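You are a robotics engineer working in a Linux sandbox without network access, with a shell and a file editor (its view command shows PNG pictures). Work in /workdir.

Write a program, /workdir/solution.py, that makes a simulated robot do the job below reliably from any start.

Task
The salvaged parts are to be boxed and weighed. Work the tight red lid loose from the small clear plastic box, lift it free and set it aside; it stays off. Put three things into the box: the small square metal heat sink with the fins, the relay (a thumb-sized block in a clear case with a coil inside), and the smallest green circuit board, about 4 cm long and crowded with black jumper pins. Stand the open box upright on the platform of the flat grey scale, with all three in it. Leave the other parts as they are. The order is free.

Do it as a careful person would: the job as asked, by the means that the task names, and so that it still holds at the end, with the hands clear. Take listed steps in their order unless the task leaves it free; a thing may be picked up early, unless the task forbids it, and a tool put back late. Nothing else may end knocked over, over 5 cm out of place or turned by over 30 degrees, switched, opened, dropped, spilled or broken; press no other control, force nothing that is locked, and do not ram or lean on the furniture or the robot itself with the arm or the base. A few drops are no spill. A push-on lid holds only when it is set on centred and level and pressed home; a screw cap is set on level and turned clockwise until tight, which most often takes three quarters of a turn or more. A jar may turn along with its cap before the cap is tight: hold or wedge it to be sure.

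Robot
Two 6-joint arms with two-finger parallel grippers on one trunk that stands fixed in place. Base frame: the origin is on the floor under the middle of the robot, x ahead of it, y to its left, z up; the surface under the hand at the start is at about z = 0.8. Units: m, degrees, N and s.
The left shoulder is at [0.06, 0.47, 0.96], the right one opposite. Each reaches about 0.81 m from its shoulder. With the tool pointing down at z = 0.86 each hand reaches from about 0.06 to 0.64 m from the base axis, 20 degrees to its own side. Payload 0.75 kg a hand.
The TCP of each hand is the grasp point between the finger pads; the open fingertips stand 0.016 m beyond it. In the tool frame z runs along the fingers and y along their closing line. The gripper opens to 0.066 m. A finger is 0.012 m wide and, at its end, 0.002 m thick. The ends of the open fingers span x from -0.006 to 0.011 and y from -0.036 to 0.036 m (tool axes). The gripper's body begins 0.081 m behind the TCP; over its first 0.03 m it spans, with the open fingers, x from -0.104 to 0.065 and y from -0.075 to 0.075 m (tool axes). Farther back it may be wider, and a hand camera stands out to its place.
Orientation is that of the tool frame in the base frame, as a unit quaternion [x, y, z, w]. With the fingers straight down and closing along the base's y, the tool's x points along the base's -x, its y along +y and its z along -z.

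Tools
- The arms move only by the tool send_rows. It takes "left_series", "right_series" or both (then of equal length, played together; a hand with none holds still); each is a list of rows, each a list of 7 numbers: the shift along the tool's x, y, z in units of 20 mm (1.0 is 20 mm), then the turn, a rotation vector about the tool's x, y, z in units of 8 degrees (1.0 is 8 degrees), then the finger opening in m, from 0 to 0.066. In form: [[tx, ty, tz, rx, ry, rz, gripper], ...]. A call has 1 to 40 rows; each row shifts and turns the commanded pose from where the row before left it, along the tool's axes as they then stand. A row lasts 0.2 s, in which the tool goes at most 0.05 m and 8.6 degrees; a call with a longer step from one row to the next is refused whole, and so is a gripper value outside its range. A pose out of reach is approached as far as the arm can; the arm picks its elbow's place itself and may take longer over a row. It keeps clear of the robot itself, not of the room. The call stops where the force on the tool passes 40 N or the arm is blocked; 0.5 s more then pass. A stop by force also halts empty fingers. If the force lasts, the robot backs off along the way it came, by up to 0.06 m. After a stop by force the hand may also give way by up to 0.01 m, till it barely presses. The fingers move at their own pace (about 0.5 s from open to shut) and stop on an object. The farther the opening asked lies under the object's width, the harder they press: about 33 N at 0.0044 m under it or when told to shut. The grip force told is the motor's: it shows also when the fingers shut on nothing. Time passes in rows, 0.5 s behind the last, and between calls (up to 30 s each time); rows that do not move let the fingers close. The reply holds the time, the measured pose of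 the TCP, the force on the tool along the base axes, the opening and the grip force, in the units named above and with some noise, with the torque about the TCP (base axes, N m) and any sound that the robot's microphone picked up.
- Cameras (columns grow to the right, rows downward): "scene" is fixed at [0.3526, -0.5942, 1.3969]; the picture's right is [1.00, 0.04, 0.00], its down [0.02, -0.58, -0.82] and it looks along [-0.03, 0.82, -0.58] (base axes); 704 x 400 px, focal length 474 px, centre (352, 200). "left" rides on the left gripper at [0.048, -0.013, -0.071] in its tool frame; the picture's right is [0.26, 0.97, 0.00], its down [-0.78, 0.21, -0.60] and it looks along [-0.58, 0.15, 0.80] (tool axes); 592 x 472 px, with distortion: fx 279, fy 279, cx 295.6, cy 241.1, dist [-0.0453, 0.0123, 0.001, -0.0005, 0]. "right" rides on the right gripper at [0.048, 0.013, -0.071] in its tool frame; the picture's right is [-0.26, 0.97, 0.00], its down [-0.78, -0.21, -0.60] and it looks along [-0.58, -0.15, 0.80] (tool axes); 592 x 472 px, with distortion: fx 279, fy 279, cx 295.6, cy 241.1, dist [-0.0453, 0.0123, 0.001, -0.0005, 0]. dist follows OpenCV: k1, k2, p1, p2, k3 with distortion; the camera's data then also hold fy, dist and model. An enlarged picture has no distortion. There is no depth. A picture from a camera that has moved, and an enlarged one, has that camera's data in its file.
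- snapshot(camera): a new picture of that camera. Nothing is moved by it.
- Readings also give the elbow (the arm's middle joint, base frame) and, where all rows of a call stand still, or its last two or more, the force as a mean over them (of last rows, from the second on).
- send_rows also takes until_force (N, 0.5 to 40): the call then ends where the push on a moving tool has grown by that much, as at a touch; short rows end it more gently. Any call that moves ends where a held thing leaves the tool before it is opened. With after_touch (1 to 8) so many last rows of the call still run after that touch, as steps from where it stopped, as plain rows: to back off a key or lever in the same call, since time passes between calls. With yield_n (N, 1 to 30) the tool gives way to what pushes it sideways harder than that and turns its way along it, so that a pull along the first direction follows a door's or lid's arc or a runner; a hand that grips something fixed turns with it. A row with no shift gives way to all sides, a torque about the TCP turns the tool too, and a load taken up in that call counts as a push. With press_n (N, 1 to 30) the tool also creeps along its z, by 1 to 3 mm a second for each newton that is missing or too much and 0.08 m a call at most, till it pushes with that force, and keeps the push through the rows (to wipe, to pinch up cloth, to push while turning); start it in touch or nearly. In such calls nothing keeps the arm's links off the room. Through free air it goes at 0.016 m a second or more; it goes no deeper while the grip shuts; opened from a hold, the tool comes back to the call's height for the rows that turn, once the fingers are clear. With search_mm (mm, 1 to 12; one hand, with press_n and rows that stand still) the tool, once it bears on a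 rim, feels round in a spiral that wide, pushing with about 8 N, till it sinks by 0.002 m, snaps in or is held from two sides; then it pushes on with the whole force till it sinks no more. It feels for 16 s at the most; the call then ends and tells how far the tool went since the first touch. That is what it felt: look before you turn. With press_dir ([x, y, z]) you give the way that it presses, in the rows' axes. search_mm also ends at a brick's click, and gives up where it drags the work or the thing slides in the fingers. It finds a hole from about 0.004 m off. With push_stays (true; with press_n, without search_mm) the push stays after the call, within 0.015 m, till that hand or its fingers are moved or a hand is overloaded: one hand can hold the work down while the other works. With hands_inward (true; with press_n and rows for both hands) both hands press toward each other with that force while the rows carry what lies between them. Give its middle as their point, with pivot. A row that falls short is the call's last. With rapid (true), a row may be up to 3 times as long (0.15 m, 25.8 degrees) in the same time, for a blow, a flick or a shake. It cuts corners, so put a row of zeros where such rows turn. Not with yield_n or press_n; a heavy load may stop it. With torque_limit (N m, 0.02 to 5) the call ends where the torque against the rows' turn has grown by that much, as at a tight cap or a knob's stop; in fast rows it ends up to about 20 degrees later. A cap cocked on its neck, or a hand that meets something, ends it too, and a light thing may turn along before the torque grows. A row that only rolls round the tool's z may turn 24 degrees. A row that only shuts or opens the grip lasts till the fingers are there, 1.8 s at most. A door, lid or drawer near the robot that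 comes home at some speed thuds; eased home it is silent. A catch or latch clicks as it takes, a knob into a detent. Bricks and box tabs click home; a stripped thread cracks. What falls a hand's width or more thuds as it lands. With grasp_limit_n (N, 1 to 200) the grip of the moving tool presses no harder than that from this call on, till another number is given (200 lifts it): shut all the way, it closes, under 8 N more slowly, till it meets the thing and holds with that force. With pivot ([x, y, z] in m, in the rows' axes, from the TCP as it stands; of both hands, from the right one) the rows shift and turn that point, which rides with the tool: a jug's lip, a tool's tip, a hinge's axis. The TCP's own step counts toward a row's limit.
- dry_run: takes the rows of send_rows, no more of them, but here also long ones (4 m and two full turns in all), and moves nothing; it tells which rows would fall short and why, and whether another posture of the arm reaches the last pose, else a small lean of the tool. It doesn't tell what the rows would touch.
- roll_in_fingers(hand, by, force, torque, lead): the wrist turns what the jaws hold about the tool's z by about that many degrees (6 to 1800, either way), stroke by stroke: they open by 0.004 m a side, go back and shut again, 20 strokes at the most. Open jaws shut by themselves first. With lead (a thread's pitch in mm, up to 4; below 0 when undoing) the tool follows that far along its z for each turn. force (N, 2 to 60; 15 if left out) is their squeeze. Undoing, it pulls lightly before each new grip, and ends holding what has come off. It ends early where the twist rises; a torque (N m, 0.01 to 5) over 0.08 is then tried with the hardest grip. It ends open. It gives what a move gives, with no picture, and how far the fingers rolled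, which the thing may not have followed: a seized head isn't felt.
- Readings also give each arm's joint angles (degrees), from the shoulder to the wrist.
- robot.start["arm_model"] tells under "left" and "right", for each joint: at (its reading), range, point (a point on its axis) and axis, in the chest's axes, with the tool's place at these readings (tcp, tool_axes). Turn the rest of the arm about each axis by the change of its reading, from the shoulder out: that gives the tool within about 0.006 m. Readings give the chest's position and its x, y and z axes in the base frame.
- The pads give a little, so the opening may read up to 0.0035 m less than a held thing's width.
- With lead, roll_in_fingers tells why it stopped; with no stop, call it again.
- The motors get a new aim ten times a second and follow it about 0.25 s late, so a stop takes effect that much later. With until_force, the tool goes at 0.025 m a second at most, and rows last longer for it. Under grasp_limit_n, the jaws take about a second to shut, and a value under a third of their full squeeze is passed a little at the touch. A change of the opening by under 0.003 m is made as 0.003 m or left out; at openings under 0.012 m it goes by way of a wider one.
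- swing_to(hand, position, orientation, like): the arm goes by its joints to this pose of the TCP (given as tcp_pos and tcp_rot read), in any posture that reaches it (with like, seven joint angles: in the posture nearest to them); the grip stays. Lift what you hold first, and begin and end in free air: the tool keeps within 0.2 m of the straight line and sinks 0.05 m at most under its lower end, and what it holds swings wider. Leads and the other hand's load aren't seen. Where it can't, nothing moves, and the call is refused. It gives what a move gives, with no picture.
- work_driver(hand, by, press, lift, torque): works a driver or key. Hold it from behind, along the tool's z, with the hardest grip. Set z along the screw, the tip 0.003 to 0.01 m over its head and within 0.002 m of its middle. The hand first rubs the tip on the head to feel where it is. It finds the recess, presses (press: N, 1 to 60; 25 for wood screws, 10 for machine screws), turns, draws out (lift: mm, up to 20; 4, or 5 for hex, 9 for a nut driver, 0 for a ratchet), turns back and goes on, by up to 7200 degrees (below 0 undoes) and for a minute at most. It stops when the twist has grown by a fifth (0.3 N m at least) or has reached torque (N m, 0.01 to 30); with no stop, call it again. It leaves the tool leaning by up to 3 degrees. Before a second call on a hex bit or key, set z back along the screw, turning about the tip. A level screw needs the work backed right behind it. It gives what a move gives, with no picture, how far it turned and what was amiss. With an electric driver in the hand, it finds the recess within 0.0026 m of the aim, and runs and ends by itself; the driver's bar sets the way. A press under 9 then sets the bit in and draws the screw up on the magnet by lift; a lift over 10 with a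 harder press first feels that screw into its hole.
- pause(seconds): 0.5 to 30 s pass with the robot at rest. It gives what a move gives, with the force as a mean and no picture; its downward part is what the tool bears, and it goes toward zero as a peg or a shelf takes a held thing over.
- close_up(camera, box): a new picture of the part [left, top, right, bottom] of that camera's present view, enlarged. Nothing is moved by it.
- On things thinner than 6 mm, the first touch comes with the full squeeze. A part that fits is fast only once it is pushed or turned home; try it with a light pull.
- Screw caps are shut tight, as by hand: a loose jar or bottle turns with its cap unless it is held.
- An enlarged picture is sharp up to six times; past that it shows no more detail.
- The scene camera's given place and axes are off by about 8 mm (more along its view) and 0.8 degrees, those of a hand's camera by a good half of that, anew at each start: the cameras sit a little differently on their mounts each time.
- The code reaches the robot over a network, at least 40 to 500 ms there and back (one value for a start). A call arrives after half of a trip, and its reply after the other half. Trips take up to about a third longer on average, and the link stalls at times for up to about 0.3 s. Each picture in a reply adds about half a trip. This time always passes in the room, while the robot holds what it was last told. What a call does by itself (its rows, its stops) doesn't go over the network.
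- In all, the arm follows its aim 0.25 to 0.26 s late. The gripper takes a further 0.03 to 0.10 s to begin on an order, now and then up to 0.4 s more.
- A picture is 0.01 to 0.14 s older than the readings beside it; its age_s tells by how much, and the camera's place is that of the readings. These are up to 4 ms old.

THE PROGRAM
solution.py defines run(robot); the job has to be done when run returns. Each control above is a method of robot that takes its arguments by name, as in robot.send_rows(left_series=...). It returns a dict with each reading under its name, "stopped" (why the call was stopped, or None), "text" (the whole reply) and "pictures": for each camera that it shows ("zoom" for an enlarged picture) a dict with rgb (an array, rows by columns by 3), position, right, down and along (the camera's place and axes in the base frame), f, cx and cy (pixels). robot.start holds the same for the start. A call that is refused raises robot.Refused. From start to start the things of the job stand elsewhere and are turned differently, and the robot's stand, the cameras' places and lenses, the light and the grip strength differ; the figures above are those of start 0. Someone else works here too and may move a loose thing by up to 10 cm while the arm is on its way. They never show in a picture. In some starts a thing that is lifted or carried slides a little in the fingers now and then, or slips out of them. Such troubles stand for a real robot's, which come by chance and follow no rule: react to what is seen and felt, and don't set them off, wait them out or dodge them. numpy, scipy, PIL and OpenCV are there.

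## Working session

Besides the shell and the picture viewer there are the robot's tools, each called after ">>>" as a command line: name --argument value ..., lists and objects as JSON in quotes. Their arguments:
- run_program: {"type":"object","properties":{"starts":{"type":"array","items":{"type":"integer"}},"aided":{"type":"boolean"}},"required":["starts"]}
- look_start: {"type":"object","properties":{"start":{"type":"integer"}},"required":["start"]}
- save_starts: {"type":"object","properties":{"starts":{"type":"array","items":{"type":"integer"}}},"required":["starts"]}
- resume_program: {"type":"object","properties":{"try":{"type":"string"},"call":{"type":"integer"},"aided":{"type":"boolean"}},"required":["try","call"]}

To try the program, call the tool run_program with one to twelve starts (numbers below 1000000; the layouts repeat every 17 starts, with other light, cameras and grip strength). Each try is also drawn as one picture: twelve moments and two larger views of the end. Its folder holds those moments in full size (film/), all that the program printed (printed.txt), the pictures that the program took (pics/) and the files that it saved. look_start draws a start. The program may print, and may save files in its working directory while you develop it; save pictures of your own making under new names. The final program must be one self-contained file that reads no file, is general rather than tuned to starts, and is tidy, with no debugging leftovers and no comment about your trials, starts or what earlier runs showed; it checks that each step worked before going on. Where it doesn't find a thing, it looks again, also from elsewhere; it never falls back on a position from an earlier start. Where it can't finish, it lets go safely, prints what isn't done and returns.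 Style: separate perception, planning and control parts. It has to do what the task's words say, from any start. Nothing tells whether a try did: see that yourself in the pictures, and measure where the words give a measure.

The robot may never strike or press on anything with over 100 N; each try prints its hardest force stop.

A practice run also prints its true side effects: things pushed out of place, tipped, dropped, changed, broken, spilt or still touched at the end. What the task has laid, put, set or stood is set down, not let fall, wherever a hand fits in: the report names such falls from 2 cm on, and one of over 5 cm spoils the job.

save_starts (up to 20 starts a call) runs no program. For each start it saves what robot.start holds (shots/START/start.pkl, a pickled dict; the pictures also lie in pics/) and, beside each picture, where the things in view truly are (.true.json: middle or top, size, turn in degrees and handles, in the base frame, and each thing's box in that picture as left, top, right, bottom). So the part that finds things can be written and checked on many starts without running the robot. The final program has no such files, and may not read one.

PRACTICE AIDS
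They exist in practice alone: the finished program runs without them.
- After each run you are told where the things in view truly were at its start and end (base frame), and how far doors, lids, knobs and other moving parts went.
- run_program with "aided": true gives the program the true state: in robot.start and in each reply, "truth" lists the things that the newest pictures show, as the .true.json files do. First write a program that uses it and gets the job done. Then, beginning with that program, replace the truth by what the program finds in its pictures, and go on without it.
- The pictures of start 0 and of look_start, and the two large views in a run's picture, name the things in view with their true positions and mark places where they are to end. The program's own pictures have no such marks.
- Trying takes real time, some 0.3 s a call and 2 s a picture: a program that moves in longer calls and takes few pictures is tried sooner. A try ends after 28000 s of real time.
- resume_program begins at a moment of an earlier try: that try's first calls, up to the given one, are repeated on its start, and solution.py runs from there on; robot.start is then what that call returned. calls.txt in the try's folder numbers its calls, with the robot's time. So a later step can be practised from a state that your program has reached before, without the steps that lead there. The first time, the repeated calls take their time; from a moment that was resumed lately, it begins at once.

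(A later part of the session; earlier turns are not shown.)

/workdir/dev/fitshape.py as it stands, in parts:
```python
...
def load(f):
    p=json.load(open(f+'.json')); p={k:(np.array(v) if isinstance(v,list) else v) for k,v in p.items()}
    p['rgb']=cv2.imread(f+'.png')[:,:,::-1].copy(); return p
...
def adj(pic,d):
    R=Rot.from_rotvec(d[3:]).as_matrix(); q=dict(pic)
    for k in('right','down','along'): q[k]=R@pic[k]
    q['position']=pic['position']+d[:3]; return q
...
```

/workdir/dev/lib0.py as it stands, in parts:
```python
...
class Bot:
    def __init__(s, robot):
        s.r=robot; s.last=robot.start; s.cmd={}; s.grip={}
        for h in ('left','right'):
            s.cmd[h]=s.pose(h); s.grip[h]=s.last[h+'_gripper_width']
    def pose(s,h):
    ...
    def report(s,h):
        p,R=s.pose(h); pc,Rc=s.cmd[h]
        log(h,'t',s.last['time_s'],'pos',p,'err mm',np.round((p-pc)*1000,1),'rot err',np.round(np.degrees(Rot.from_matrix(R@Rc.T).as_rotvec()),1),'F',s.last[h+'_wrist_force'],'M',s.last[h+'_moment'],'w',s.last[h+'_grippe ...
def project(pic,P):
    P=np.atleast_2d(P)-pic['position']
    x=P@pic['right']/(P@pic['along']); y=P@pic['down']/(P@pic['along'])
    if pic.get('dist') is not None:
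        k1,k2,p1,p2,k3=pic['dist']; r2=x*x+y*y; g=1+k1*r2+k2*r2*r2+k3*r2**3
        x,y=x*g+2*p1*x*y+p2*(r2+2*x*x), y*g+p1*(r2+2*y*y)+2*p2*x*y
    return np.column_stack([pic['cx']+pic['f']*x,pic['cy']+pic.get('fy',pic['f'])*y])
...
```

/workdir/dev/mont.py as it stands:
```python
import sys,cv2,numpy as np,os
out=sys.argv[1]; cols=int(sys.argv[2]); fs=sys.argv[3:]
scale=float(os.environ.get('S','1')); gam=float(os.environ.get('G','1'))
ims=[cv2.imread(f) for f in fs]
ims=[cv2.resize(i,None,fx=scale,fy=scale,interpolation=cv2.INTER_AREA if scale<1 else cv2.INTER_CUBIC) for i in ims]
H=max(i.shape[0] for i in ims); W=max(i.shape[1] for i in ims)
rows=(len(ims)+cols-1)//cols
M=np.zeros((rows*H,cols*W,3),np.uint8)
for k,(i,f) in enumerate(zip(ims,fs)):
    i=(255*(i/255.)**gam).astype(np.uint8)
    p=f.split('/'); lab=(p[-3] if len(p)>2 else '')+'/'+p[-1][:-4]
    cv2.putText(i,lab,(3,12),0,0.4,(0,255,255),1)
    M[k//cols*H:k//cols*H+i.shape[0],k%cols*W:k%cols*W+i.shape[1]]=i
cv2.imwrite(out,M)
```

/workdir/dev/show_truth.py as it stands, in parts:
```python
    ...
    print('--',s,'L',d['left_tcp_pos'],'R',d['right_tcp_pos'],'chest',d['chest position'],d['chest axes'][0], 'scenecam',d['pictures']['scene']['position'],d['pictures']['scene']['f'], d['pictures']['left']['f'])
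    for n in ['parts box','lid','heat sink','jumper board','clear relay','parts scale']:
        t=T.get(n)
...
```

View /workdir/dev/a.png

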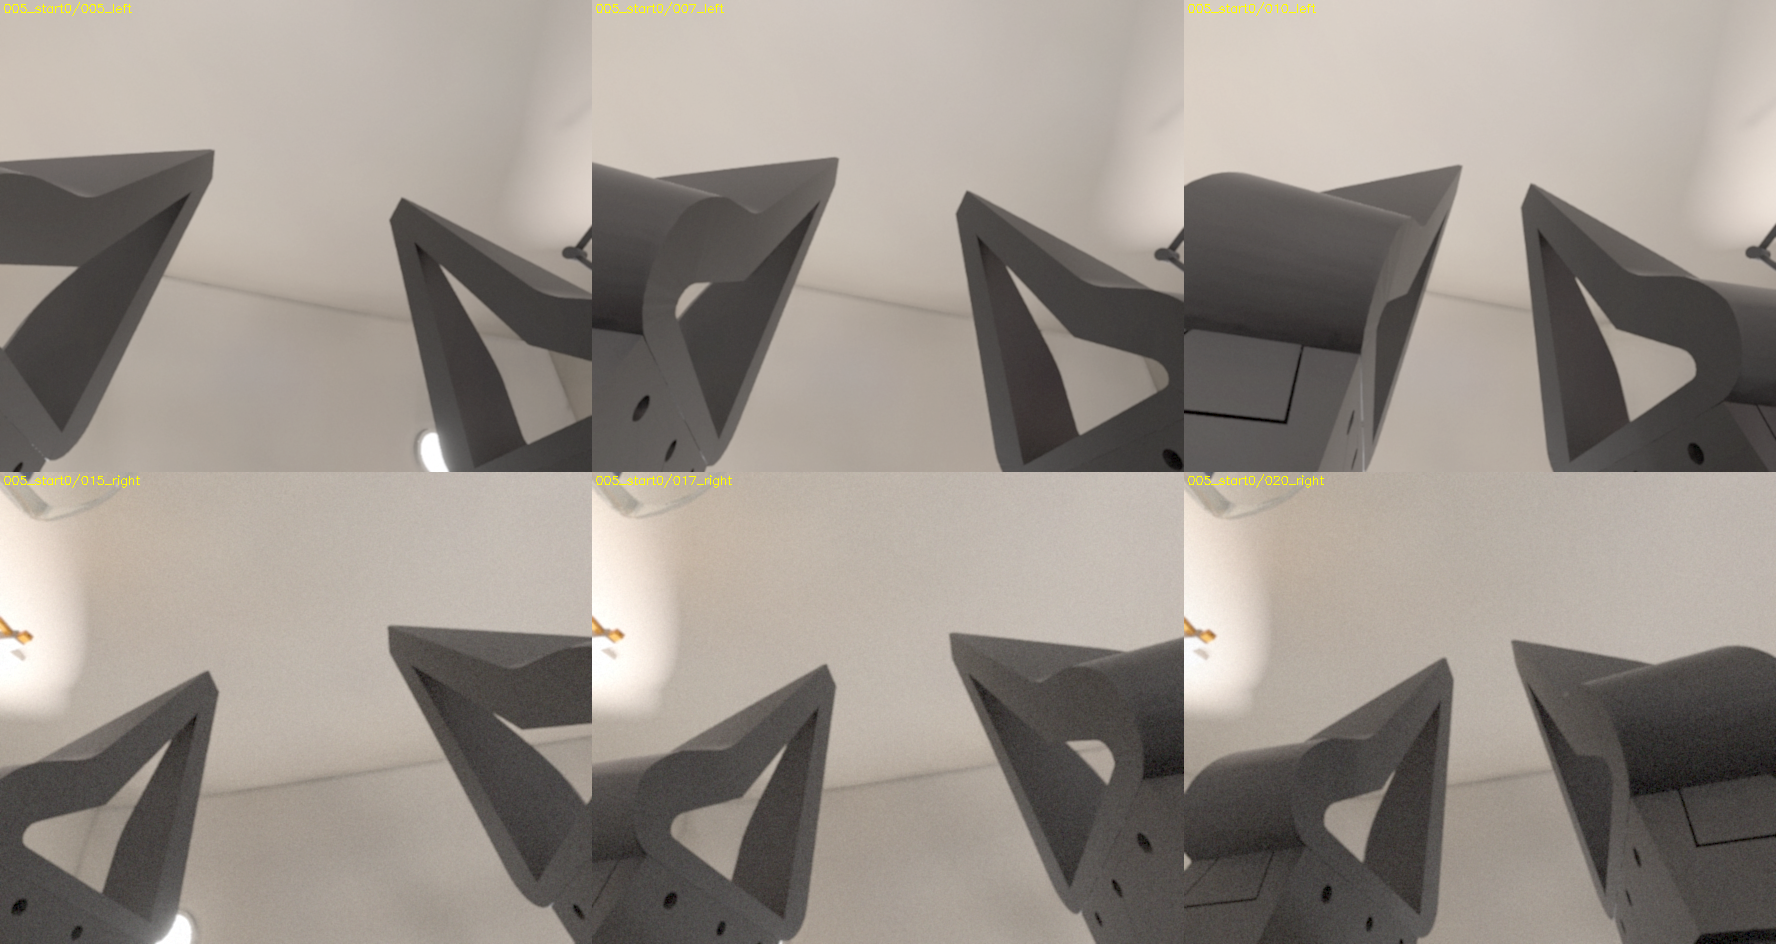

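```bash
cd /workdir; cat > dev/fitfinger.py <<'E'
from fitshape import *
data=[]
def tool_cam(pic,pose):
    p,R=pose; q=dict(pic)
    q['position']=R.T@(pic['position']-p)
    for k in('right','down','along'): q[k]=R.T@pic[k]
    return q
for s in range(6):
    for h,w,pose,pic in pickle.load(open(f'runs/005_start{s}/fing.pkl','rb')):
        q=tool_cam(pic,pose)
        if s<2 and w>0.06: print(h,q['position'],q['right'],q['down'],q['along'])
        if w<0.03: continue
        g=cv2.GaussianBlur(pic['rgb'].astype(np.float32).mean(2),(0,0),0.7)
        g4=cv2.resize(g,None,fx=4,fy=4,interpolation=cv2.INTER_CUBIC)
        thr=(np.median(g[60:140,200:400])+np.percentile(g[250:400],20))/2
        cs=cv2.findContours((g4<thr).astype(np.uint8),cv2.RETR_EXTERNAL,cv2.CHAIN_APPROX_NONE)[0]
        c=(np.vstack([c[:,0] for c in cs if len(c)>1500])+0.5)/4
        for sg in(-1,1):
            tip=project(q,[0.002,sg*w/2,0.016])[0]
            d=np.linalg.norm(c-tip,axis=1)
            pts=c[(d<110)]
            mid=project(q,[0.002,0,0.016])[0][0]
            pts=pts[(pts[:,0]-mid)*sg>0]
            data.append((2*s+(h=='right'),w,sg,q,pts[::8]))
def segd(P,uv):
    A=uv[:-1];E=uv[1:]-A
    t=np.clip(((P[:,None]-A)*E).sum(2)/(E*E).sum(1),0,1)
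    return np.linalg.norm(P[:,None]-A-t[...,None]*E,axis=2).min(1)
def poly(m,w,sg):
    D,A,B,C=np.array([[m[0],m[1],-0.03],[m[2],m[3],m[4]],[m[5],m[6],m[7]],[m[8],m[6],-0.04]])
    P=np.vstack([np.linspace(D,A,6),np.linspace(B,C,6)])
    P[:,1]=sg*(P[:,1]+w/2); return P
m0=np.array([0.02,0.015,0.005,0.001,0.016,-0.003,0.0,0.016,-0.015])
def res(x):
    out=[]
    for k,w,sg,q,pts in data:
        out.append(segd(pts,project(adj(q,x[9+6*k:15+6*k]),poly(x,w,sg))))
    d=x[9:].reshape(-1,6)
    return np.r_[np.concatenate(out),(d[:,:3]/0.003).ravel(),(d[:,3:]/0.006).ravel(),(x[:9]-m0)/0.02]
x=np.r_[m0,np.zeros(72)]
for fs in (10,2,0.7): x=least_squares(res,x,loss='cauchy',f_scale=fs,x_scale=0.003,max_nfev=25).x
print(x[:9]*1000); d=x[9:].reshape(-1,6); print(np.c_[d[:,:3]*1000,np.degrees(d[:,3:])].round(2)); print(np.percentile(np.abs(res(x)),[50,75,90]))
ims=[]
for i in (0,2,4,6):
    k,w,sg,q,pts=data[i]; im=cv2.resize(q['rgb'][:,:,::-1],None,fx=1.5,fy=1.5)
    for sg in(-1,1): cv2.polylines(im,[np.int32((project(adj(q,d[k]),poly(x,w,sg))*1.5-.5)*16)],False,(0,255,0),1,cv2.LINE_AA,4)
    ims.append(im[150:600])
cv2.imwrite('dev/a.png',np.vstack([np.hstack(ims[:2]),np.hstack(ims[2:])]))
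E
python3 dev/fitfinger.py
```

```text
left [ 0.0488 -0.0128 -0.0703] [ 0.2547  0.9671 -0.002 ] [-0.7758  0.203  -0.5974] [-0.5774  0.1536  0.8019]
right [ 0.0487  0.013  -0.0697] [-0.2564  0.9665 -0.0003] [-0.7755 -0.2058 -0.5969] [-0.5771 -0.1529  0.8024]
left [ 0.0488 -0.0122 -0.0714] [0.2563 0.9666 0.0018] [-0.7764  0.2069 -0.5954] [-0.5759  0.1512  0.8034]
right [ 0.0482  0.014  -0.0725] [-0.2549  0.9669  0.0027] [-0.7762 -0.2029 -0.5969] [-0.5766 -0.1544  0.8023]
[ 22.1453  17.6518  10.4254   0.9465  20.1836  -1.4595   1.853   22.5663 -11.5862]
[[-1.33  0.31 -1.22  1.8  -0.35  0.76]
 [ 1.05 -4.84 -6.44 -1.47  0.59 -0.76]
 [-0.22  1.22  4.39  1.03 -0.9  -0.09]
 [-2.74 -2.88  2.77 -2.09  0.27 -0.26]
 [ 0.16  1.8   1.14  2.5   0.41  0.74]
 [ 7.09 -1.24 -3.55 -1.35  0.81 -0.49]
 [ 4.21  2.16 -1.31  1.22  0.37  0.34]
 [-0.41 -7.22  3.57 -0.87 -0.12 -0.04]
 [ 1.44  1.07  0.34  1.73 -0.12  0.5 ]
 [ 6.15 -4.2  -2.79 -2.13  0.65 -0.87]
 [-1.71  4.93 11.12  1.46  0.01  0.11]
 [-0.78 -3.13 -0.03 -1.08 -0.01 -0.61]]
[0.3473 0.703  1.3524]
```

View /workdir/dev/a.png

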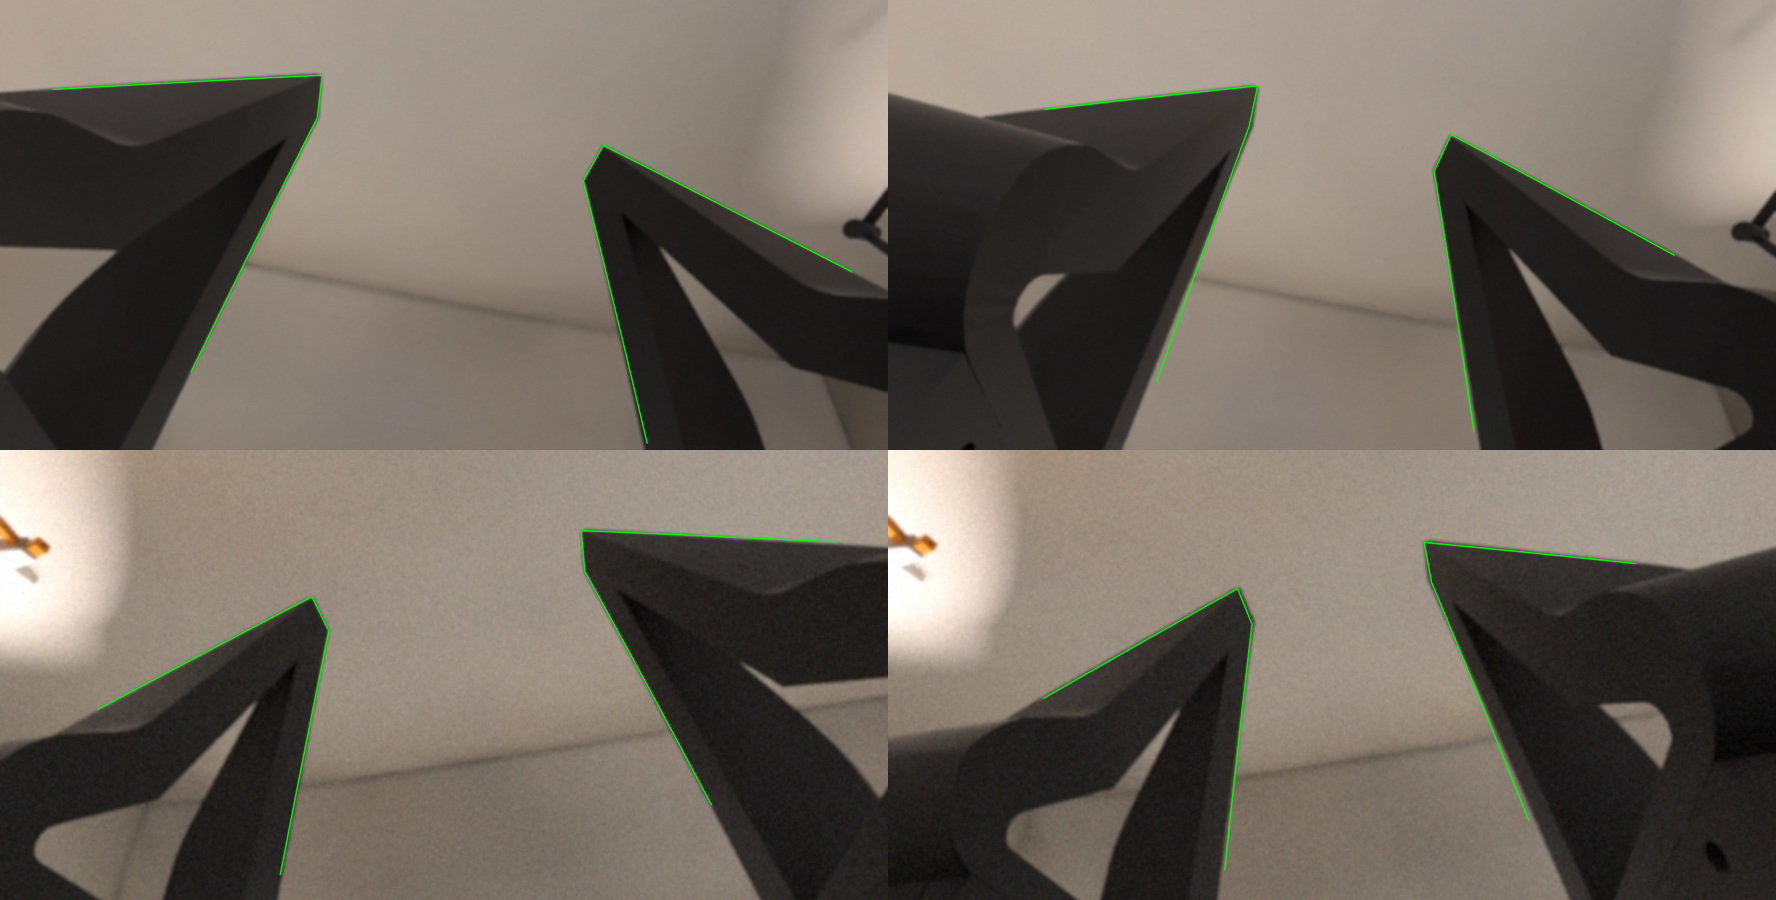

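```bash
cd /workdir; cat > dev/nom.py <<'E'
from fitshape import *
for h in('left','right'):
    A=[]
    for s in range(17):
        d=pickle.load(open(f'shots/{s}/start.pkl','rb')); pic=d['pictures'][h]
        p=np.array(d[h+'_tcp_pos']); R=Rot.from_quat(d[h+'_tcp_rot']).as_matrix()
        A.append(np.r_[R.T@(pic['position']-p),R.T@pic['right'],R.T@pic['down'],R.T@pic['along'],pic['f'],pic['cx'],pic['cy']])
    A=np.array(A); print(h,A.mean(0).round(5),'\n',A.std(0).round(5))
E
python3 dev/nom.py
python3 - <<'E'
import re
s=open('/workdir/dev/fitfinger.py').read()
s=s.replace("""    q['position']=R.T@(pic['position']-p)
    for k in('right','down','along'): q[k]=R.T@pic[k]
""","""    d=pickle.load(open('shots/0/start.pkl','rb')); pic=d['pictures'][h]; p=np.array(d[h+'_tcp_pos']); R=Rot.from_quat(d[h+'_tcp_rot']).as_matrix()
    q['position']=R.T@(pic['position']-p)
    for k in('right','down','along'): q[k]=R.T@pic[k]
""").replace("        if s<2 and w>0.06: print(h,q['position'],q['right'],q['down'],q['along'])\n","")
s=s.replace("[m[8],m[6],-0.04]","[m[8],m[9],-0.04]").replace("0.016,-0.015])","0.016,-0.015,0,0.0])").replace("x[9+6*k:15+6*k]","x[11+6*k:17+6*k]").replace("x[9:]","x[11:]").replace("x[:9]","x[:11]").replace("P[:,1]+w/2","P[:,1]+w/2+m[10]*(w-0.066)*50")
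open('/workdir/dev/fitfinger.py','w').write(s)
E
python3 dev/fitfinger.py
```

```text
left [  0.0479  -0.0128  -0.0704   0.2559   0.9667   0.      -0.7761   0.2054  -0.5963  -0.5764   0.1525   0.8028 279.     295.6    241.1   ] 
 [0.0004 0.0005 0.0002 0.001  0.0003 0.0011 0.0009 0.0011 0.0013 0.0013 0.0011 0.0009 0.     0.     0.    ]
right [  0.0478   0.0127  -0.0705  -0.2566   0.9665   0.0002  -0.7761  -0.2059  -0.5961  -0.5761  -0.1531   0.8029 279.     295.6    241.1   ] 
 [0.001  0.001  0.0002 0.0015 0.0004 0.001  0.0007 0.0014 0.0008 0.0008 0.0011 0.0006 0.     0.     0.    ]
[ 20.9638  17.2753  12.7671  -2.0018  11.7946   3.7165  -2.3417  10.9412 -14.8687   2.6146  -0.7303]
[[-1.73 -1.8  -0.96  0.03 -0.15  0.21]
 [ 1.97 -3.   -4.38 -0.08  0.35 -0.05]
 [-0.73  1.22  2.42  0.26 -0.37 -0.18]
 [-2.68 -0.5   0.82 -0.45  0.61  0.29]
 [-0.31 -1.74  2.32  0.11  0.1  -0.25]
 [ 8.31 -0.   -1.06  0.39 -0.02  0.26]
 [ 3.73  1.05 -1.47 -0.05  0.02 -0.12]
 [ 0.14 -5.15  2.58  0.35 -0.24  0.49]
 [ 1.48 -0.27  0.25  0.28 -0.09 -0.02]
 [ 6.93 -0.38 -0.74 -0.19  0.19  0.23]
 [-2.09  3.88 10.1   0.18 -0.01 -0.33]
 [-0.39 -0.59 -0.52  0.57  0.02  0.07]]
[0.1104 0.1979 0.3161]
```

```bash
cd /workdir; sed -i 's/+m\[10\]\*(w-0.066)\*50//' dev/fitfinger.py; python3 dev/fitfinger.py | head -3
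cat > dev/lib1.py <<'E'
import numpy as np, cv2, json, os, pickle
from scipy.spatial.transform import Rotation as Rot
from scipy.optimize import least_squares
np.set_printoptions(precision=4, suppress=True, linewidth=200)
def log(*a):
    with open('log.txt','a') as f: print(*a,file=f)
def truth(reply):
    return {a['name']:a for a in reply['truth']}
def unit(v):
    v=np.asarray(v,float); return v/np.linalg.norm(v)
def frame(z, y):
    z=unit(z); y=np.array(y,float); y=unit(y-z*(y@z))
    return np.column_stack([np.cross(y,z),y,z])
def turn(v): return Rot.from_rotvec(v).as_matrix()
def rotvec(R): return Rot.from_matrix(R).as_rotvec()
def rz(deg): return turn([0,0,np.radians(deg)])
def pose(p,R=np.eye(3)):
    T=np.eye(4); T[:3,:3]=R; T[:3,3]=p; return T
def inv(T): return pose(-T[:3,:3].T@T[:3,3],T[:3,:3].T)
def app(T,P): return np.asarray(P)@T[:3,:3].T+T[:3,3]
def nudge(T,d): return pose(T[:3,3]+d[:3],turn(d[3:6])@T[:3,:3])
def aim(yaw,pitch,roll=0):
    """tool pointing at heading yaw, pitch below horizontal; roll 0: camera underneath"""
    p=np.radians(pitch)
    return rz(yaw)@frame([np.cos(p),0,-np.sin(p)],[0,1,0])@rz(roll)

class View:
    def __init__(s,pic):
        s.rgb=pic['rgb']; s.f=pic['f']; s.c=np.array([pic['cx'],pic['cy']]); s.dist=pic.get('dist')
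        R=Rot.from_matrix(np.column_stack([pic['right'],pic['down'],pic['along']])).as_matrix()
        s.T=pose(pic['position'],R)
    def project(s,P,T=None):
        Q=app(inv(s.T if T is None else T),np.atleast_2d(P))
        z=np.maximum(Q[:,2],1e-3); x=Q[:,0]/z; y=Q[:,1]/z
        if s.dist is not None:
            k1,k2,p1,p2,k3=s.dist; r2=np.minimum(x*x+y*y,3); g=1+k1*r2+k2*r2*r2+k3*r2**3
            x,y=x*g+2*p1*x*y+p2*(r2+2*x*x), y*g+p1*(r2+2*y*y)+2*p2*x*y
        return np.column_stack([x,y])*s.f+s.c
    def flat(s,uv):
        q=(np.atleast_2d(uv)-s.c)/s.f
        if s.dist is not None: q=cv2.undistortPoints(q[:,None].astype(np.float64),np.eye(3),np.array(s.dist))[:,0]
        return q
    def hit(s,uv,z,T=None):
        T=s.T if T is None else T
        q=s.flat(uv); d=np.c_[q,np.ones(len(q))]@T[:3,:3].T
        return T[:3,3]+d*((z-T[2,3])/d[:,2])[:,None]

FING=FINGVAL
def finger_line(w,sg,far=1.0):
    D,A,B,C=FING
    P=np.vstack([np.linspace(A+(D-A)*far,A,6),np.linspace(B,B+(C-B)*far,6)])
    P[:,1]=sg*(P[:,1]+w/2); return P
def segd(P,uv):
    A=uv[:-1];E=uv[1:]-A
    t=np.clip(((P[:,None]-A)*E).sum(2)/(E*E).sum(1),0,1)
    return np.linalg.norm(P[:,None]-A-t[...,None]*E,axis=2).min(1)
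def calib(v,mount,w):
    g=cv2.GaussianBlur(v.rgb.astype(np.float32).mean(2),(0,0),0.7)
    g4=cv2.resize(g,None,fx=4,fy=4,interpolation=cv2.INTER_CUBIC)
    thr=(np.median(g[60:140,200:400])+np.percentile(g[250:400],20))/2
    cs=cv2.findContours((g4<thr).astype(np.uint8),cv2.RETR_EXTERNAL,cv2.CHAIN_APPROX_NONE)[0]
    c=(np.vstack([c[:,0] for c in cs if len(c)>1500])+0.5)/4
    pts={}
    for sg in(-1,1):
        tip=v.project([0.002,sg*w/2,0.016],mount)[0]; mid=v.project([0.002,0,0.016],mount)[0][0]
        p=c[np.linalg.norm(c-tip,axis=1)<110]; pts[sg]=p[(p[:,0]-mid)*sg>0][::8]
    def res(d): return np.r_[np.concatenate([segd(pts[sg],v.project(finger_line(w,sg),nudge(mount,d))) for sg in pts]),d[:3]/0.003,d[3:]/0.003]
    d=np.zeros(6)
    for fs in(10,2,.7): d=least_squares(res,d,loss='cauchy',f_scale=fs,x_scale=0.003,max_nfev=25).x
    log('mount',d[:3]*1000,np.degrees(d[3:]),np.median(np.abs(res(d))))
    return nudge(mount,d)
def finger_mask(v,mount,w,grow=6):
    m=np.zeros(v.rgb.shape[:2],np.uint8)
    for sg in(-1,1):
        uv=v.project(finger_line(w,sg),mount)
        a=uv[5]+unit(uv[3]-uv[5])*900; b=uv[6]+unit(uv[9]-uv[6])*900
        cv2.fillPoly(m,[np.int32([a,uv[5],uv[6],b,(a+b)-uv[5]])],1)
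        hump=np.array([[x,sg*(w/2+y),z] for x,z in[(0.032,-0.034),(0.038,-0.044),(0.036,-0.06),(0,-0.06),(0,-0.03)] for y in(0.003,0.034)])
        cv2.fillConvexPoly(m,cv2.convexHull(np.int32(v.project(hump,mount))),1)
    return cv2.dilate(m,np.ones((2*grow+1,2*grow+1),np.uint8))>0
def ring(a,b,r,z,n=6):
    pts=[]
    for k,(sx,sy) in enumerate([(1,1),(-1,1),(-1,-1),(1,-1)]):
        for t in np.linspace(0,np.pi/2,n+1)+k*np.pi/2:
            pts.append([sx*(a-r)+r*np.cos(t),sy*(b-r)+r*np.sin(t),z])
    return np.array(pts)
LID=[np.vstack([ring(.045,.065,.0294,.043),ring(.045,.065,.0294,.0576),ring(.0441,.0641,.0285,.0593),ring(.0421,.0621,.0265,.06)])]+[np.array([[x,sg*y,z] for x in(-.025,.025) for y in (.0631,.0651) for z in (.0335,.0545)]) for sg in (1,-1)]
def sd(hull,P):
    A=hull; E=np.roll(hull,-1,0)-A; n=np.c_[E[:,1],-E[:,0]]; n/=np.linalg.norm(n,axis=1)[:,None]+1e-9
    if ((A.mean(0)-A)*n).sum()>0: n=-n
    return ((P[:,None]-A[None])*n[None]).sum(2).max(1)
def hull(uv): return uv[cv2.convexHull(uv.astype(np.float32),returnPoints=False)[:,0]]
def redpts(v,hide=None):
    im=cv2.GaussianBlur(v.rgb.astype(np.float32),(0,0),.8)
    red=im[...,0]-np.maximum(im[...,1],im[...,2])
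    m=((red>0.3*im[...,1]+4)&(im[...,2]>0.6*im[...,1])).astype(np.uint8)
    m=cv2.morphologyEx(m,cv2.MORPH_OPEN,np.ones((3,3)))
    m=((red>0.42*cv2.dilate(red,np.ones((7,7))))&(cv2.dilate(m,np.ones((3,3)))>0)|(cv2.erode(m,np.ones((5,5)))>0)).astype(np.uint8)
    c=max(cv2.findContours(m,cv2.RETR_EXTERNAL,cv2.CHAIN_APPROX_NONE)[0],key=cv2.contourArea)[:,0]
    H,W=m.shape
    c=c[(c[:,0]>2)&(c[:,1]>2)&(c[:,0]<W-3)&(c[:,1]<H-3)]
    if hide is not None: c=c[~hide[c[:,1],c[:,0]]]
    return c[::3]+0.5
def fit_lid(v,Tcam,Tlid,hide=None,sp=0.008,sr=0.05):
    pts=redpts(v,hide); W=[app(Tlid,P) for P in LID]
    def res(d):
        T=nudge(Tcam,d)
        return np.r_[np.min([sd(hull(v.project(P,T)),pts) for P in W],0)+0.45,d[:3]/sp,d[3:]/sr]
    d=np.zeros(6)
    for fs in(50,6,1.2): d=least_squares(res,d,loss='cauchy',f_scale=fs,x_scale=0.01,max_nfev=30).x
    return nudge(Tcam,d),np.percentile(np.abs(res(d)),[50,90]),pts

class Kin:
    def __init__(s,m,chest):
        s.at=np.array(m['at']); s.rng=np.array(m['range']); s.idx=[0,1,3,4,5,6]
        s.pt=np.array(m['point'])+chest; s.ax=np.array(m['axis'])
        s.T0=pose(np.array(m['tcp'])+chest,Rot.from_matrix(np.array(m['tool_axes']).T).as_matrix())
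    def fk(s,q,jac=False):
        T=np.eye(4); pts=[];axs=[]
        for i,a in zip(s.idx,q):
            pts.append(app(T,s.pt[i])); axs.append(T[:3,:3]@unit(s.ax[i]))
            R=turn(unit(s.ax[i])*np.radians(a-s.at[i])); T=T@pose(s.pt[i]-R@s.pt[i],R)
        T=T@s.T0
        if jac: return T,np.array([np.r_[np.cross(a,T[:3,3]-p),a] for p,a in zip(pts,axs)]).T,np.array(pts)
        return T
    def ik(s,T,q):
        q=np.array(q,float)
        for _ in range(60):
            F,J,_p=s.fk(q,True); e=np.r_[T[:3,3]-F[:3,3],rotvec(T[:3,:3]@F[:3,:3].T)*.2]; J[3:]*=.2
            if np.linalg.norm(e)<1e-4: break
            dq=np.degrees(np.linalg.solve(J.T@J+1e-4*np.eye(6),J.T@e)); q+=dq*min(1,15/np.abs(dq).max())
            q=np.clip(q,s.rng[s.idx,0],s.rng[s.idx,1])
        return q,np.linalg.norm(e)

class Bot:
    def __init__(s, robot):
        s.r=robot; s.last=robot.start; s.cmd={}; s.grip={}; s.nom={}; s.mount={}; s.off={}; s.n=0
        for h in ('left','right'):
            s.cmd[h]=s.read(h); s.grip[h]=s.last[h+'_gripper_width']; s.off[h]=np.zeros(6)
            sg=1 if h=='right' else -1
            s.nom[h]=pose([0.0479,sg*0.0128,-0.0705],frame([-0.5762,-sg*0.1528,0.8029],[-0.7761,-sg*0.2056,-0.5962])); s.mount[h]=s.nom[h]
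    def read(s,h): return pose(s.last[h+'_tcp_pos'], Rot.from_quat(s.last[h+'_tcp_rot']).as_matrix())
    def true(s,h): return nudge(s.read(h),s.off[h])
    def rows(s,T0,T,g,n):
        rv=rotvec(T0[:3,:3].T@T[:3,:3])/n; out=[]; Rc=T0[:3,:3]
        for i in range(n):
            out.append([float(v) for v in [*(Rc.T@(T[:3,3]-T0[:3,3])/n/0.02),*(np.degrees(rv)/8),g]]); Rc=Rc@turn(rv)
        return out
    def count(s,T0,T,step,deg): return int(max(1,np.ceil(np.linalg.norm(T[:3,3]-T0[:3,3])/step),np.ceil(np.degrees(np.linalg.norm(rotvec(T0[:3,:3].T@T[:3,:3])))/deg)))
    def send(s,h,T=None,g=None,step=0.03,deg=7,hold=0,**kw):
        T=s.cmd[h] if T is None else T; g=s.grip[h] if g is None else g
        rows=s.rows(s.cmd[h],T,g,s.count(s.cmd[h],T,step,deg))+[[0,0,0,0,0,0,g]]*hold
        s.last=s.r.send_rows(**{h+'_series':rows},**kw); s.n+=1
        s.cmd[h]=T; s.grip[h]=g; s.report(h)
        if s.last['stopped']: s.cmd[h]=s.read(h)
        return s.last
    def shift(s,h,d,**kw): return s.send(h,nudge(s.cmd[h],np.r_[d,0,0,0]),**kw)
    def goto(s,h,p,R,fix=0,tol=0.001,**kw):
        T=nudge(pose(p,R),-s.off[h]); s.send(h,T,**kw)
        for _ in range(fix):
            e=T[:3,3]-s.read(h)[:3,3]
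            if np.linalg.norm(e)<tol: break
            s.shift(h,e)
    def go_on(s,h,p,R=None,fix=0,tol=0.001,**kw):
        """move by the measured error, keeping the present command lead"""
        for _ in range(fix+1):
            t=s.true(h); e=np.array(p)-t[:3,3]
            if _ and np.linalg.norm(e)<tol: break
            s.send(h,nudge(s.cmd[h],np.r_[e,np.zeros(3) if R is None else rotvec(R@t[:3,:3].T)]),**kw)
    def swing(s,h,p,R,like=None):
        T=nudge(pose(p,R),-s.off[h]); kw={} if like is None else dict(like=[float(v) for v in np.insert(like,2,0)])
        s.last=s.r.swing_to(hand=h,position=T[:3,3].tolist(),orientation=Rot.from_matrix(T[:3,:3]).as_quat().tolist(),**kw); s.cmd[h]=T; s.n+=1; s.report(h)
    def report(s,h):
        T=s.read(h); C=s.cmd[h]; L=s.last
        log(s.n,h[0],'t%.1f'%L['time_s'],'p',(s.true(h)[:3,3]*1000).round(1),'e',np.round((T-C)[:3,3]*1000,1),np.round(np.degrees(rotvec(T[:3,:3]@C[:3,:3].T)),1),'F',L[h+'_wrist_force'],'w',L[h+'_gripper_width'],L[h+'_finger_force'],'q',[int(a) for a in np.delete(L[h+'_joint angles'],2)],L['stopped'] or '',*[l for l in L['text'].split('\n') if not l.startswith(('left','right','chest','time_s'))])
    def snap(s,h):
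        r=s.r.snapshot(camera=h); s.n+=1; v=View(r['pictures'][h]); s.truth=truth(r) if 'truth' in r else None
        if h!='scene': v.tool=v.T@inv(s.nom[h]); v.T=nudge(v.tool,s.off[h])@s.mount[h]
        return v
    def zoom(s,P,half=70,cam='scene',v=None):
        v=v or View(s.r.start['pictures']['scene']); u,w=v.project(P)[0]; H,W=v.rgb.shape[:2]; hh=half*H/W
        u=np.clip(u,half,W-half); w=np.clip(w,hh,H-hh)
        r=s.r.close_up(camera=cam,box=[int(u-half),int(w-hh),int(u+half),int(w+hh)]); s.n+=1
        if 'truth' in r:
            T=truth(r); log('   truth',[(k,T[k]['centre'],T[k]['yaw'],T[k]['tilt']) for k in('parts box','lid') if k in T]); s.truth=T
        return View(r['pictures']['zoom'])
    def calib(s,h):
        sg=1 if h=='left' else -1
        s.goto(h,[0.42,sg*0.3,1.12],aim(0,90)); s.goto(h,[0.55,sg*0.3,1.3],aim(0,-17),step=0.045,deg=8.4)
        s.mount[h]=calib(s.snap(h),s.nom[h],0.066)
        s.goto(h,[0.38,sg*0.3,1.05],aim(0,90),step=0.045,deg=8.4)
    def locate(s,h,Tlid):
        v=s.snap(h); hide=finger_mask(v,s.mount[h],s.last[h+'_gripper_width'])
        Tc,q,pts=fit_lid(v,v.T,Tlid,hide); Tt=Tc@inv(s.mount[h])
        s.off[h]=np.r_[Tt[:3,3]-v.tool[:3,3],rotvec(Tt[:3,:3]@v.tool[:3,:3].T)]
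        log('  locate',h,(s.off[h][:3]*1000).round(1),np.degrees(s.off[h][3:]).round(1),q.round(2),len(pts),'tool',(Tt[:3,3]*1000).round(1))
        im=(255*(v.rgb[:,:,::-1]/255.)**.7).astype(np.uint8).copy(); im[hide]=im[hide]*.8+[30,0,0]
        for P in LID: cv2.polylines(im,[np.int32((hull(v.project(app(Tlid,P),Tc))-.5)*16)],True,(0,255,0),1,cv2.LINE_AA,4)
        cv2.imwrite('loc%03d.png'%s.n,im)
def lidpose(t): return pose([t['centre'][0],t['centre'][1],0.8],rz(t['yaw']+90))
E
```

```text
[ 19.6445  22.7099  10.1665   0.4403  18.3092   0.4002   0.0757  17.3908 -20.5149   5.649   -0.    ]
[[-1.72 -2.91 -1.    0.03 -0.15  0.21]
 [ 2.19 -2.23 -4.71 -0.08  0.35 -0.05]
```

```bash
cd /workdir; sed -i 's/FING=FINGVAL/FING=np.array([[19.64,22.71,-30],[10.17,0.44,18.31],[0.40,0.08,17.39],[-20.51,5.65,-40]])*1e-3/' dev/lib1.py
cat > dev/e2.py <<'E'
def run(robot):
    b=Bot(robot); T=truth(robot.start); L=lidpose(T['lid']); c=L[:3,3]
    b.calib('left'); b.calib('right')
    h='left'; R=aim(-90,35)
    b.goto(h,c+[0,0.16,0.14],aim(-90,60))
    b.goto(h,c+[0,0.13,0.06],R); b.locate(h,L)
    b.goto(h,c+[0,0.09,0.03],R,fix=1); b.locate(h,L)
    b.go_on(h,c+[0,0.075,0.023],R,fix=2); b.locate(h,L)
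    b.zoom(c+[0,0.07,0.04],110)
    b.go_on(h,c+[0,0.047,0.023],R,fix=1,step=0.01); b.snap(h)
    b.zoom(c+[0,0.07,0.04],80)
    b.send(h,g=0.0,hold=4); b.snap(h)
    b.zoom(c+[0,0.07,0.04],80)
    b.shift(h,[0,0,0.05],step=0.01); b.snap(h)
    b.zoom(c+[0,0.07,0.04],80)
    b.shift(h,[0,0,-0.05],step=0.01)
    b.send(h,g=0.066,hold=3)
    b.shift(h,[0,0.05,0.01],step=0.01)
E
cat dev/lib1.py dev/e2.py > solution.py
```

```text
(no output)
```

>>> run_program --starts '[1]' --aided true

```text
start 1: the program ran to its end; ended at 38 s after 32 calls; force stops 0; side effects: none; picture: runs/006_start1/film.png
truly, at the start (base frame, m): parts box middle [0.42, 0.03, 0.826], turned -90.0 degrees; heat sink middle [0.489, 0.22, 0.807], turned 37.0 degrees; jumper board middle [0.573, 0.151, 0.811], turned -113.0 degrees; clear relay middle [0.598, 0.042, 0.812], turned -83.0 degrees; parts scale pan top [0.398, -0.2, 0.818], turned -90.0 degrees; lid middle [0.42, 0.03, 0.851], turned -90.0 degrees; parts scale middle [0.38, -0.2, 0.809], turned -90.0 degrees; parts scale tare button middle [0.294, -0.255, 0.819], slid to -0.0 (shut 0.0, open 0.002); edge connector adapter middle [0.55, 0.051, 0.804], turned -95.0 degrees; 20-pin memory chip marked 006 middle [0.554, 0.0, 0.805], turned -102.0 degrees; 20-pin memory chip marked 005 middle [0.564, -0.001, 0.805], turned -112.0 degrees; 16-pin memory chip middle [0.578, -0.004, 0.805], turned -98.0 degrees; printer port bracket middle [0.627, 0.128, 0.813], turned -82.0 degrees; tin signal modulator middle [0.578, -0.093, 0.813], turned -98.0 degrees; slot cover middle [0.597, -0.028, 0.805], turned -59.0 degrees; nylon plug middle [0.618, -0.005, 0.808], turned -66.0 degrees
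truly, at the end (base frame, m): parts box middle [0.408, 0.023, 0.826], turned -88.0 degrees; heat sink middle [0.489, 0.22, 0.807], turned 37.0 degrees; jumper board middle [0.573, 0.151, 0.811], turned -113.0 degrees; clear relay middle [0.598, 0.042, 0.812], turned -83.0 degrees; parts scale pan top [0.398, -0.2, 0.818], turned -90.0 degrees; lid middle [0.409, 0.023, 0.853], turned -88.0 degrees; edge connector adapter middle [0.55, 0.051, 0.804], turned -95.0 degrees; 20-pin memory chip marked 006 middle [0.554, 0.0, 0.805], turned -102.0 degrees; 20-pin memory chip marked 005 middle [0.564, -0.001, 0.805], turned -112.0 degrees; 16-pin memory chip middle [0.578, -0.004, 0.805], turned -98.0 degrees; printer port bracket middle [0.627, 0.128, 0.813], turned -82.0 degrees; slot cover middle [0.597, -0.028, 0.805], turned -59.0 degrees; nylon plug middle [0.618, -0.005, 0.808], turned -66.0 degrees; parts scale tare button middle [0.294, -0.255, 0.819], slid to -0.0 (shut 0.0, open 0.002); parts scale middle [0.38, -0.2, 0.809], turned -90.0 degrees; ribbon cable middle [0.669, 0.114, 0.818], its own corners [[0.634, 0.149, 0.807], [0.64, 0.116, 0.806], [0.742, 0.062, 0.804], [0.754, 0.094, 0.805]], 73% lying open
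truly, parts that move: parts scale tare button slides from 0 (shut) to 2 (open) mm: -0 at the start, -0 to -0 on the way, -0 at the end; test socket lid turns from 0 (shut) to 105 (open) degrees: -0 at the start, -0 to -0 on the way, -0 at the end; cell contact slider slides from 0 (shut) to 7 (open) mm: 0 at the start, 0 to 0 on the way, 0 at the end
```

```bash
cd /workdir; D=$(ls -d runs/* | tail -1); cat $D/log.txt; G=0.7 python3 dev/mont.py dev/a.png 3 $D/loc*.png $(ls $D/pics/*.png | tail -n 7)
```

```text
1 l t2.0 p [ 416.5  299.8 1120.1] e [-3.5 -0.2  0.1] [-0.3 -0.1  0.2] F [-16.3, 6.4, -12.4] w 0.066 0.0 q [25, 8, 67, 0, 103, 25] 
2 l t5.2 p [ 547.4  302.2 1305.1] e [-2.6  2.2  5.1] [-1.   0.  -0.2] F [2.5, 0.9, 6.4] w 0.066 0.1 q [29, -3, 96, -125, 35, 122] 
mount [-0.9884  0.5129  3.0146] [ 0.1395 -0.4302 -0.2377] 0.1025523350010905
4 l t8.7 p [ 380.6  301.8 1054.6] e [0.6 1.8 4.6] [-0.7 -0.6 -0.1] F [-8.9, 3.9, -4.1] w 0.066 0.0 q [27, 0, 91, 0, 88, 27] 
5 r t11.0 p [ 418.8 -299.1 1116.3] e [-1.2  0.9 -3.7] [ 0.2  0.8 -0.2] F [-10.6, -4.4, -12.4] w 0.066 0.0 q [25, 9, 67, 0, 104, 25] 
6 r t14.2 p [ 546.1 -303.2 1301.1] e [-3.9 -3.2  1.1] [1.4 0.9 0.3] F [-7.2, -3.7, -1.3] w 0.066 0.0 q [29, -4, 97, -124, 35, 122] 
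mount [-4.0815  0.5959  0.7492] [-0.5334  0.5776  0.1597] 0.11006544968936466
8 r t17.6 p [ 377.8 -302.6 1052.7] e [-2.2 -2.6  2.7] [ 0.8 -0.5 -0.1] F [-14.2, -5.4, -9.7] w 0.066 0.1 q [27, 0, 92, 0, 87, 27] 
9 l t20.9 p [417.  191.3 941.8] e [-3.   1.3  1.8] [0.  0.2 0.2] F [-14.9, 6.2, -1.3] w 0.066 0.0 q [26, 13, 101, 32, 55, -79] 
10 l t22.3 p [421.6 157.4 866.8] e [ 1.6 -2.6  6.8] [ 0.  -1.1 -0.2] F [3.4, -3.6, 4.4] w 0.066 0.1 q [22, 26, 111, 78, 50, -127] 
  locate left [-7.1 -4.4 -0.1] [ 1.6 -2.1 -4.2] [0.29 0.61] 125 tool [414.  153.8 865.6]
12 l t23.4 p [418.4 121.1 834.2] e [-1.6  1.1  4.2] [-0.4  0.1 -0.3] F [-12.3, 7.3, 6.1] w 0.066 0.1 q [26, 33, 108, 88, 47, -129] 
13 l t24.2 p [419.8 120.  828.7] e [-1.9  1.   2.9] [-0.5  0.2 -0.3] F [-11.6, 6.0, 6.4] w 0.066 0.0 q [26, 34, 108, 88, 47, -130] 
  locate left [-7.4 -3.8  1.5] [ 4.4 -2.3 -4.1] [0.59 3.43] 161 tool [418.8 121.7 829.9]
15 l t25.2 p [420.7 106.5 823.1] e [-1.1  2.5  3. ] [0.2 0.2 0.2] F [-11.4, 6.8, 6.7] w 0.066 0.2 q [27, 36, 106, 93, 47, -132] 
16 l t26.0 p [420.9 104.3 822.4] e [-0.2  1.9  2.5] [ 0.1 -0.1  0.4] F [-12.3, 6.7, 6.5] w 0.066 0.0 q [27, 37, 106, 93, 47, -133] 
17 l t26.8 p [420.5 103.5 822.7] e [0.3 0.4 2.2] [-0.  -0.2  0.5] F [-5.9, 2.7, 3.8] w 0.066 0.1 q [27, 37, 106, 93, 47, -133] 
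  locate left [ 4.6 -3.1  2. ] [  7.2  -5.9 -17.6] [ 1.65 12.5 ] 220 tool [432.1 105.3 822.8]
   truth [('parts box', [0.42, 0.03, 0.826], -90.0, 0), ('lid', [0.42, 0.03, 0.851], -90.0, 0)]
20 l t28.4 p [427.3  80.3 821.3] e [7.6 3.7 0.5] [-0.3 -0.3  0.3] F [9.6, -0.4, -2.0] w 0.066 0.1 q [33, 36, 111, 117, 41, -140] 
21 l t29.1 p [420.8  75.6 821.9] e [ 8.3  2.3 -0.6] [-0.4 -0.4  0.6] F [12.6, -3.7, -6.1] w 0.066 0.0 q [35, 35, 112, 118, 40, -140] 
   truth [('parts box', [0.418, 0.026, 0.826], -88.0, 0), ('lid', [0.418, 0.026, 0.851], -88.0, 0)]
24 l t31.1 p [418.5  74.6 821.5] e [ 6.   1.3 -1. ] [-0.4 -0.2  0.6] F [11.3, -4.8, -0.6] w 0.0585 25.7 q [35, 35, 112, 118, 40, -140] 
   truth [('parts box', [0.415, 0.024, 0.827], -87.0, 1), ('lid', [0.414, 0.024, 0.852], -87.0, 1)]
27 l t33.1 p [411.1  73.6 860.4] e [ -1.4   0.3 -12.1] [ 0.4  1.2 -0.1] F [11.6, -8.3, -10.6] w 0.0585 25.6 q [36, 28, 113, 110, 37, -129] 
   truth [('parts box', [0.407, 0.023, 0.863], -89.0, 1), ('lid', [0.407, 0.023, 0.892], -88.0, 3)]
30 l t35.1 p [411.9  74.7 823.2] e [-0.6  1.4  0.7] [0.4 0.1 0.1] F [-9.9, 7.4, 7.2] w 0.0575 23.4 q [36, 34, 113, 117, 39, -139] 
31 l t36.6 p [412.8  74.1 823.7] e [0.3 0.8 1.2] [0.1 0.1 0.3] F [-6.6, 5.6, 6.1] w 0.066 0.0 q [36, 34, 113, 118, 39, -139] 
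32 l t38.4 p [411.6 122.  822.8] e [-0.9 -1.3 -9.7] [0.5 0.9 0.1] F [9.7, -7.7, -10.6] w 0.066 0.1 q [29, 32, 119, 113, 43, -140] 
```

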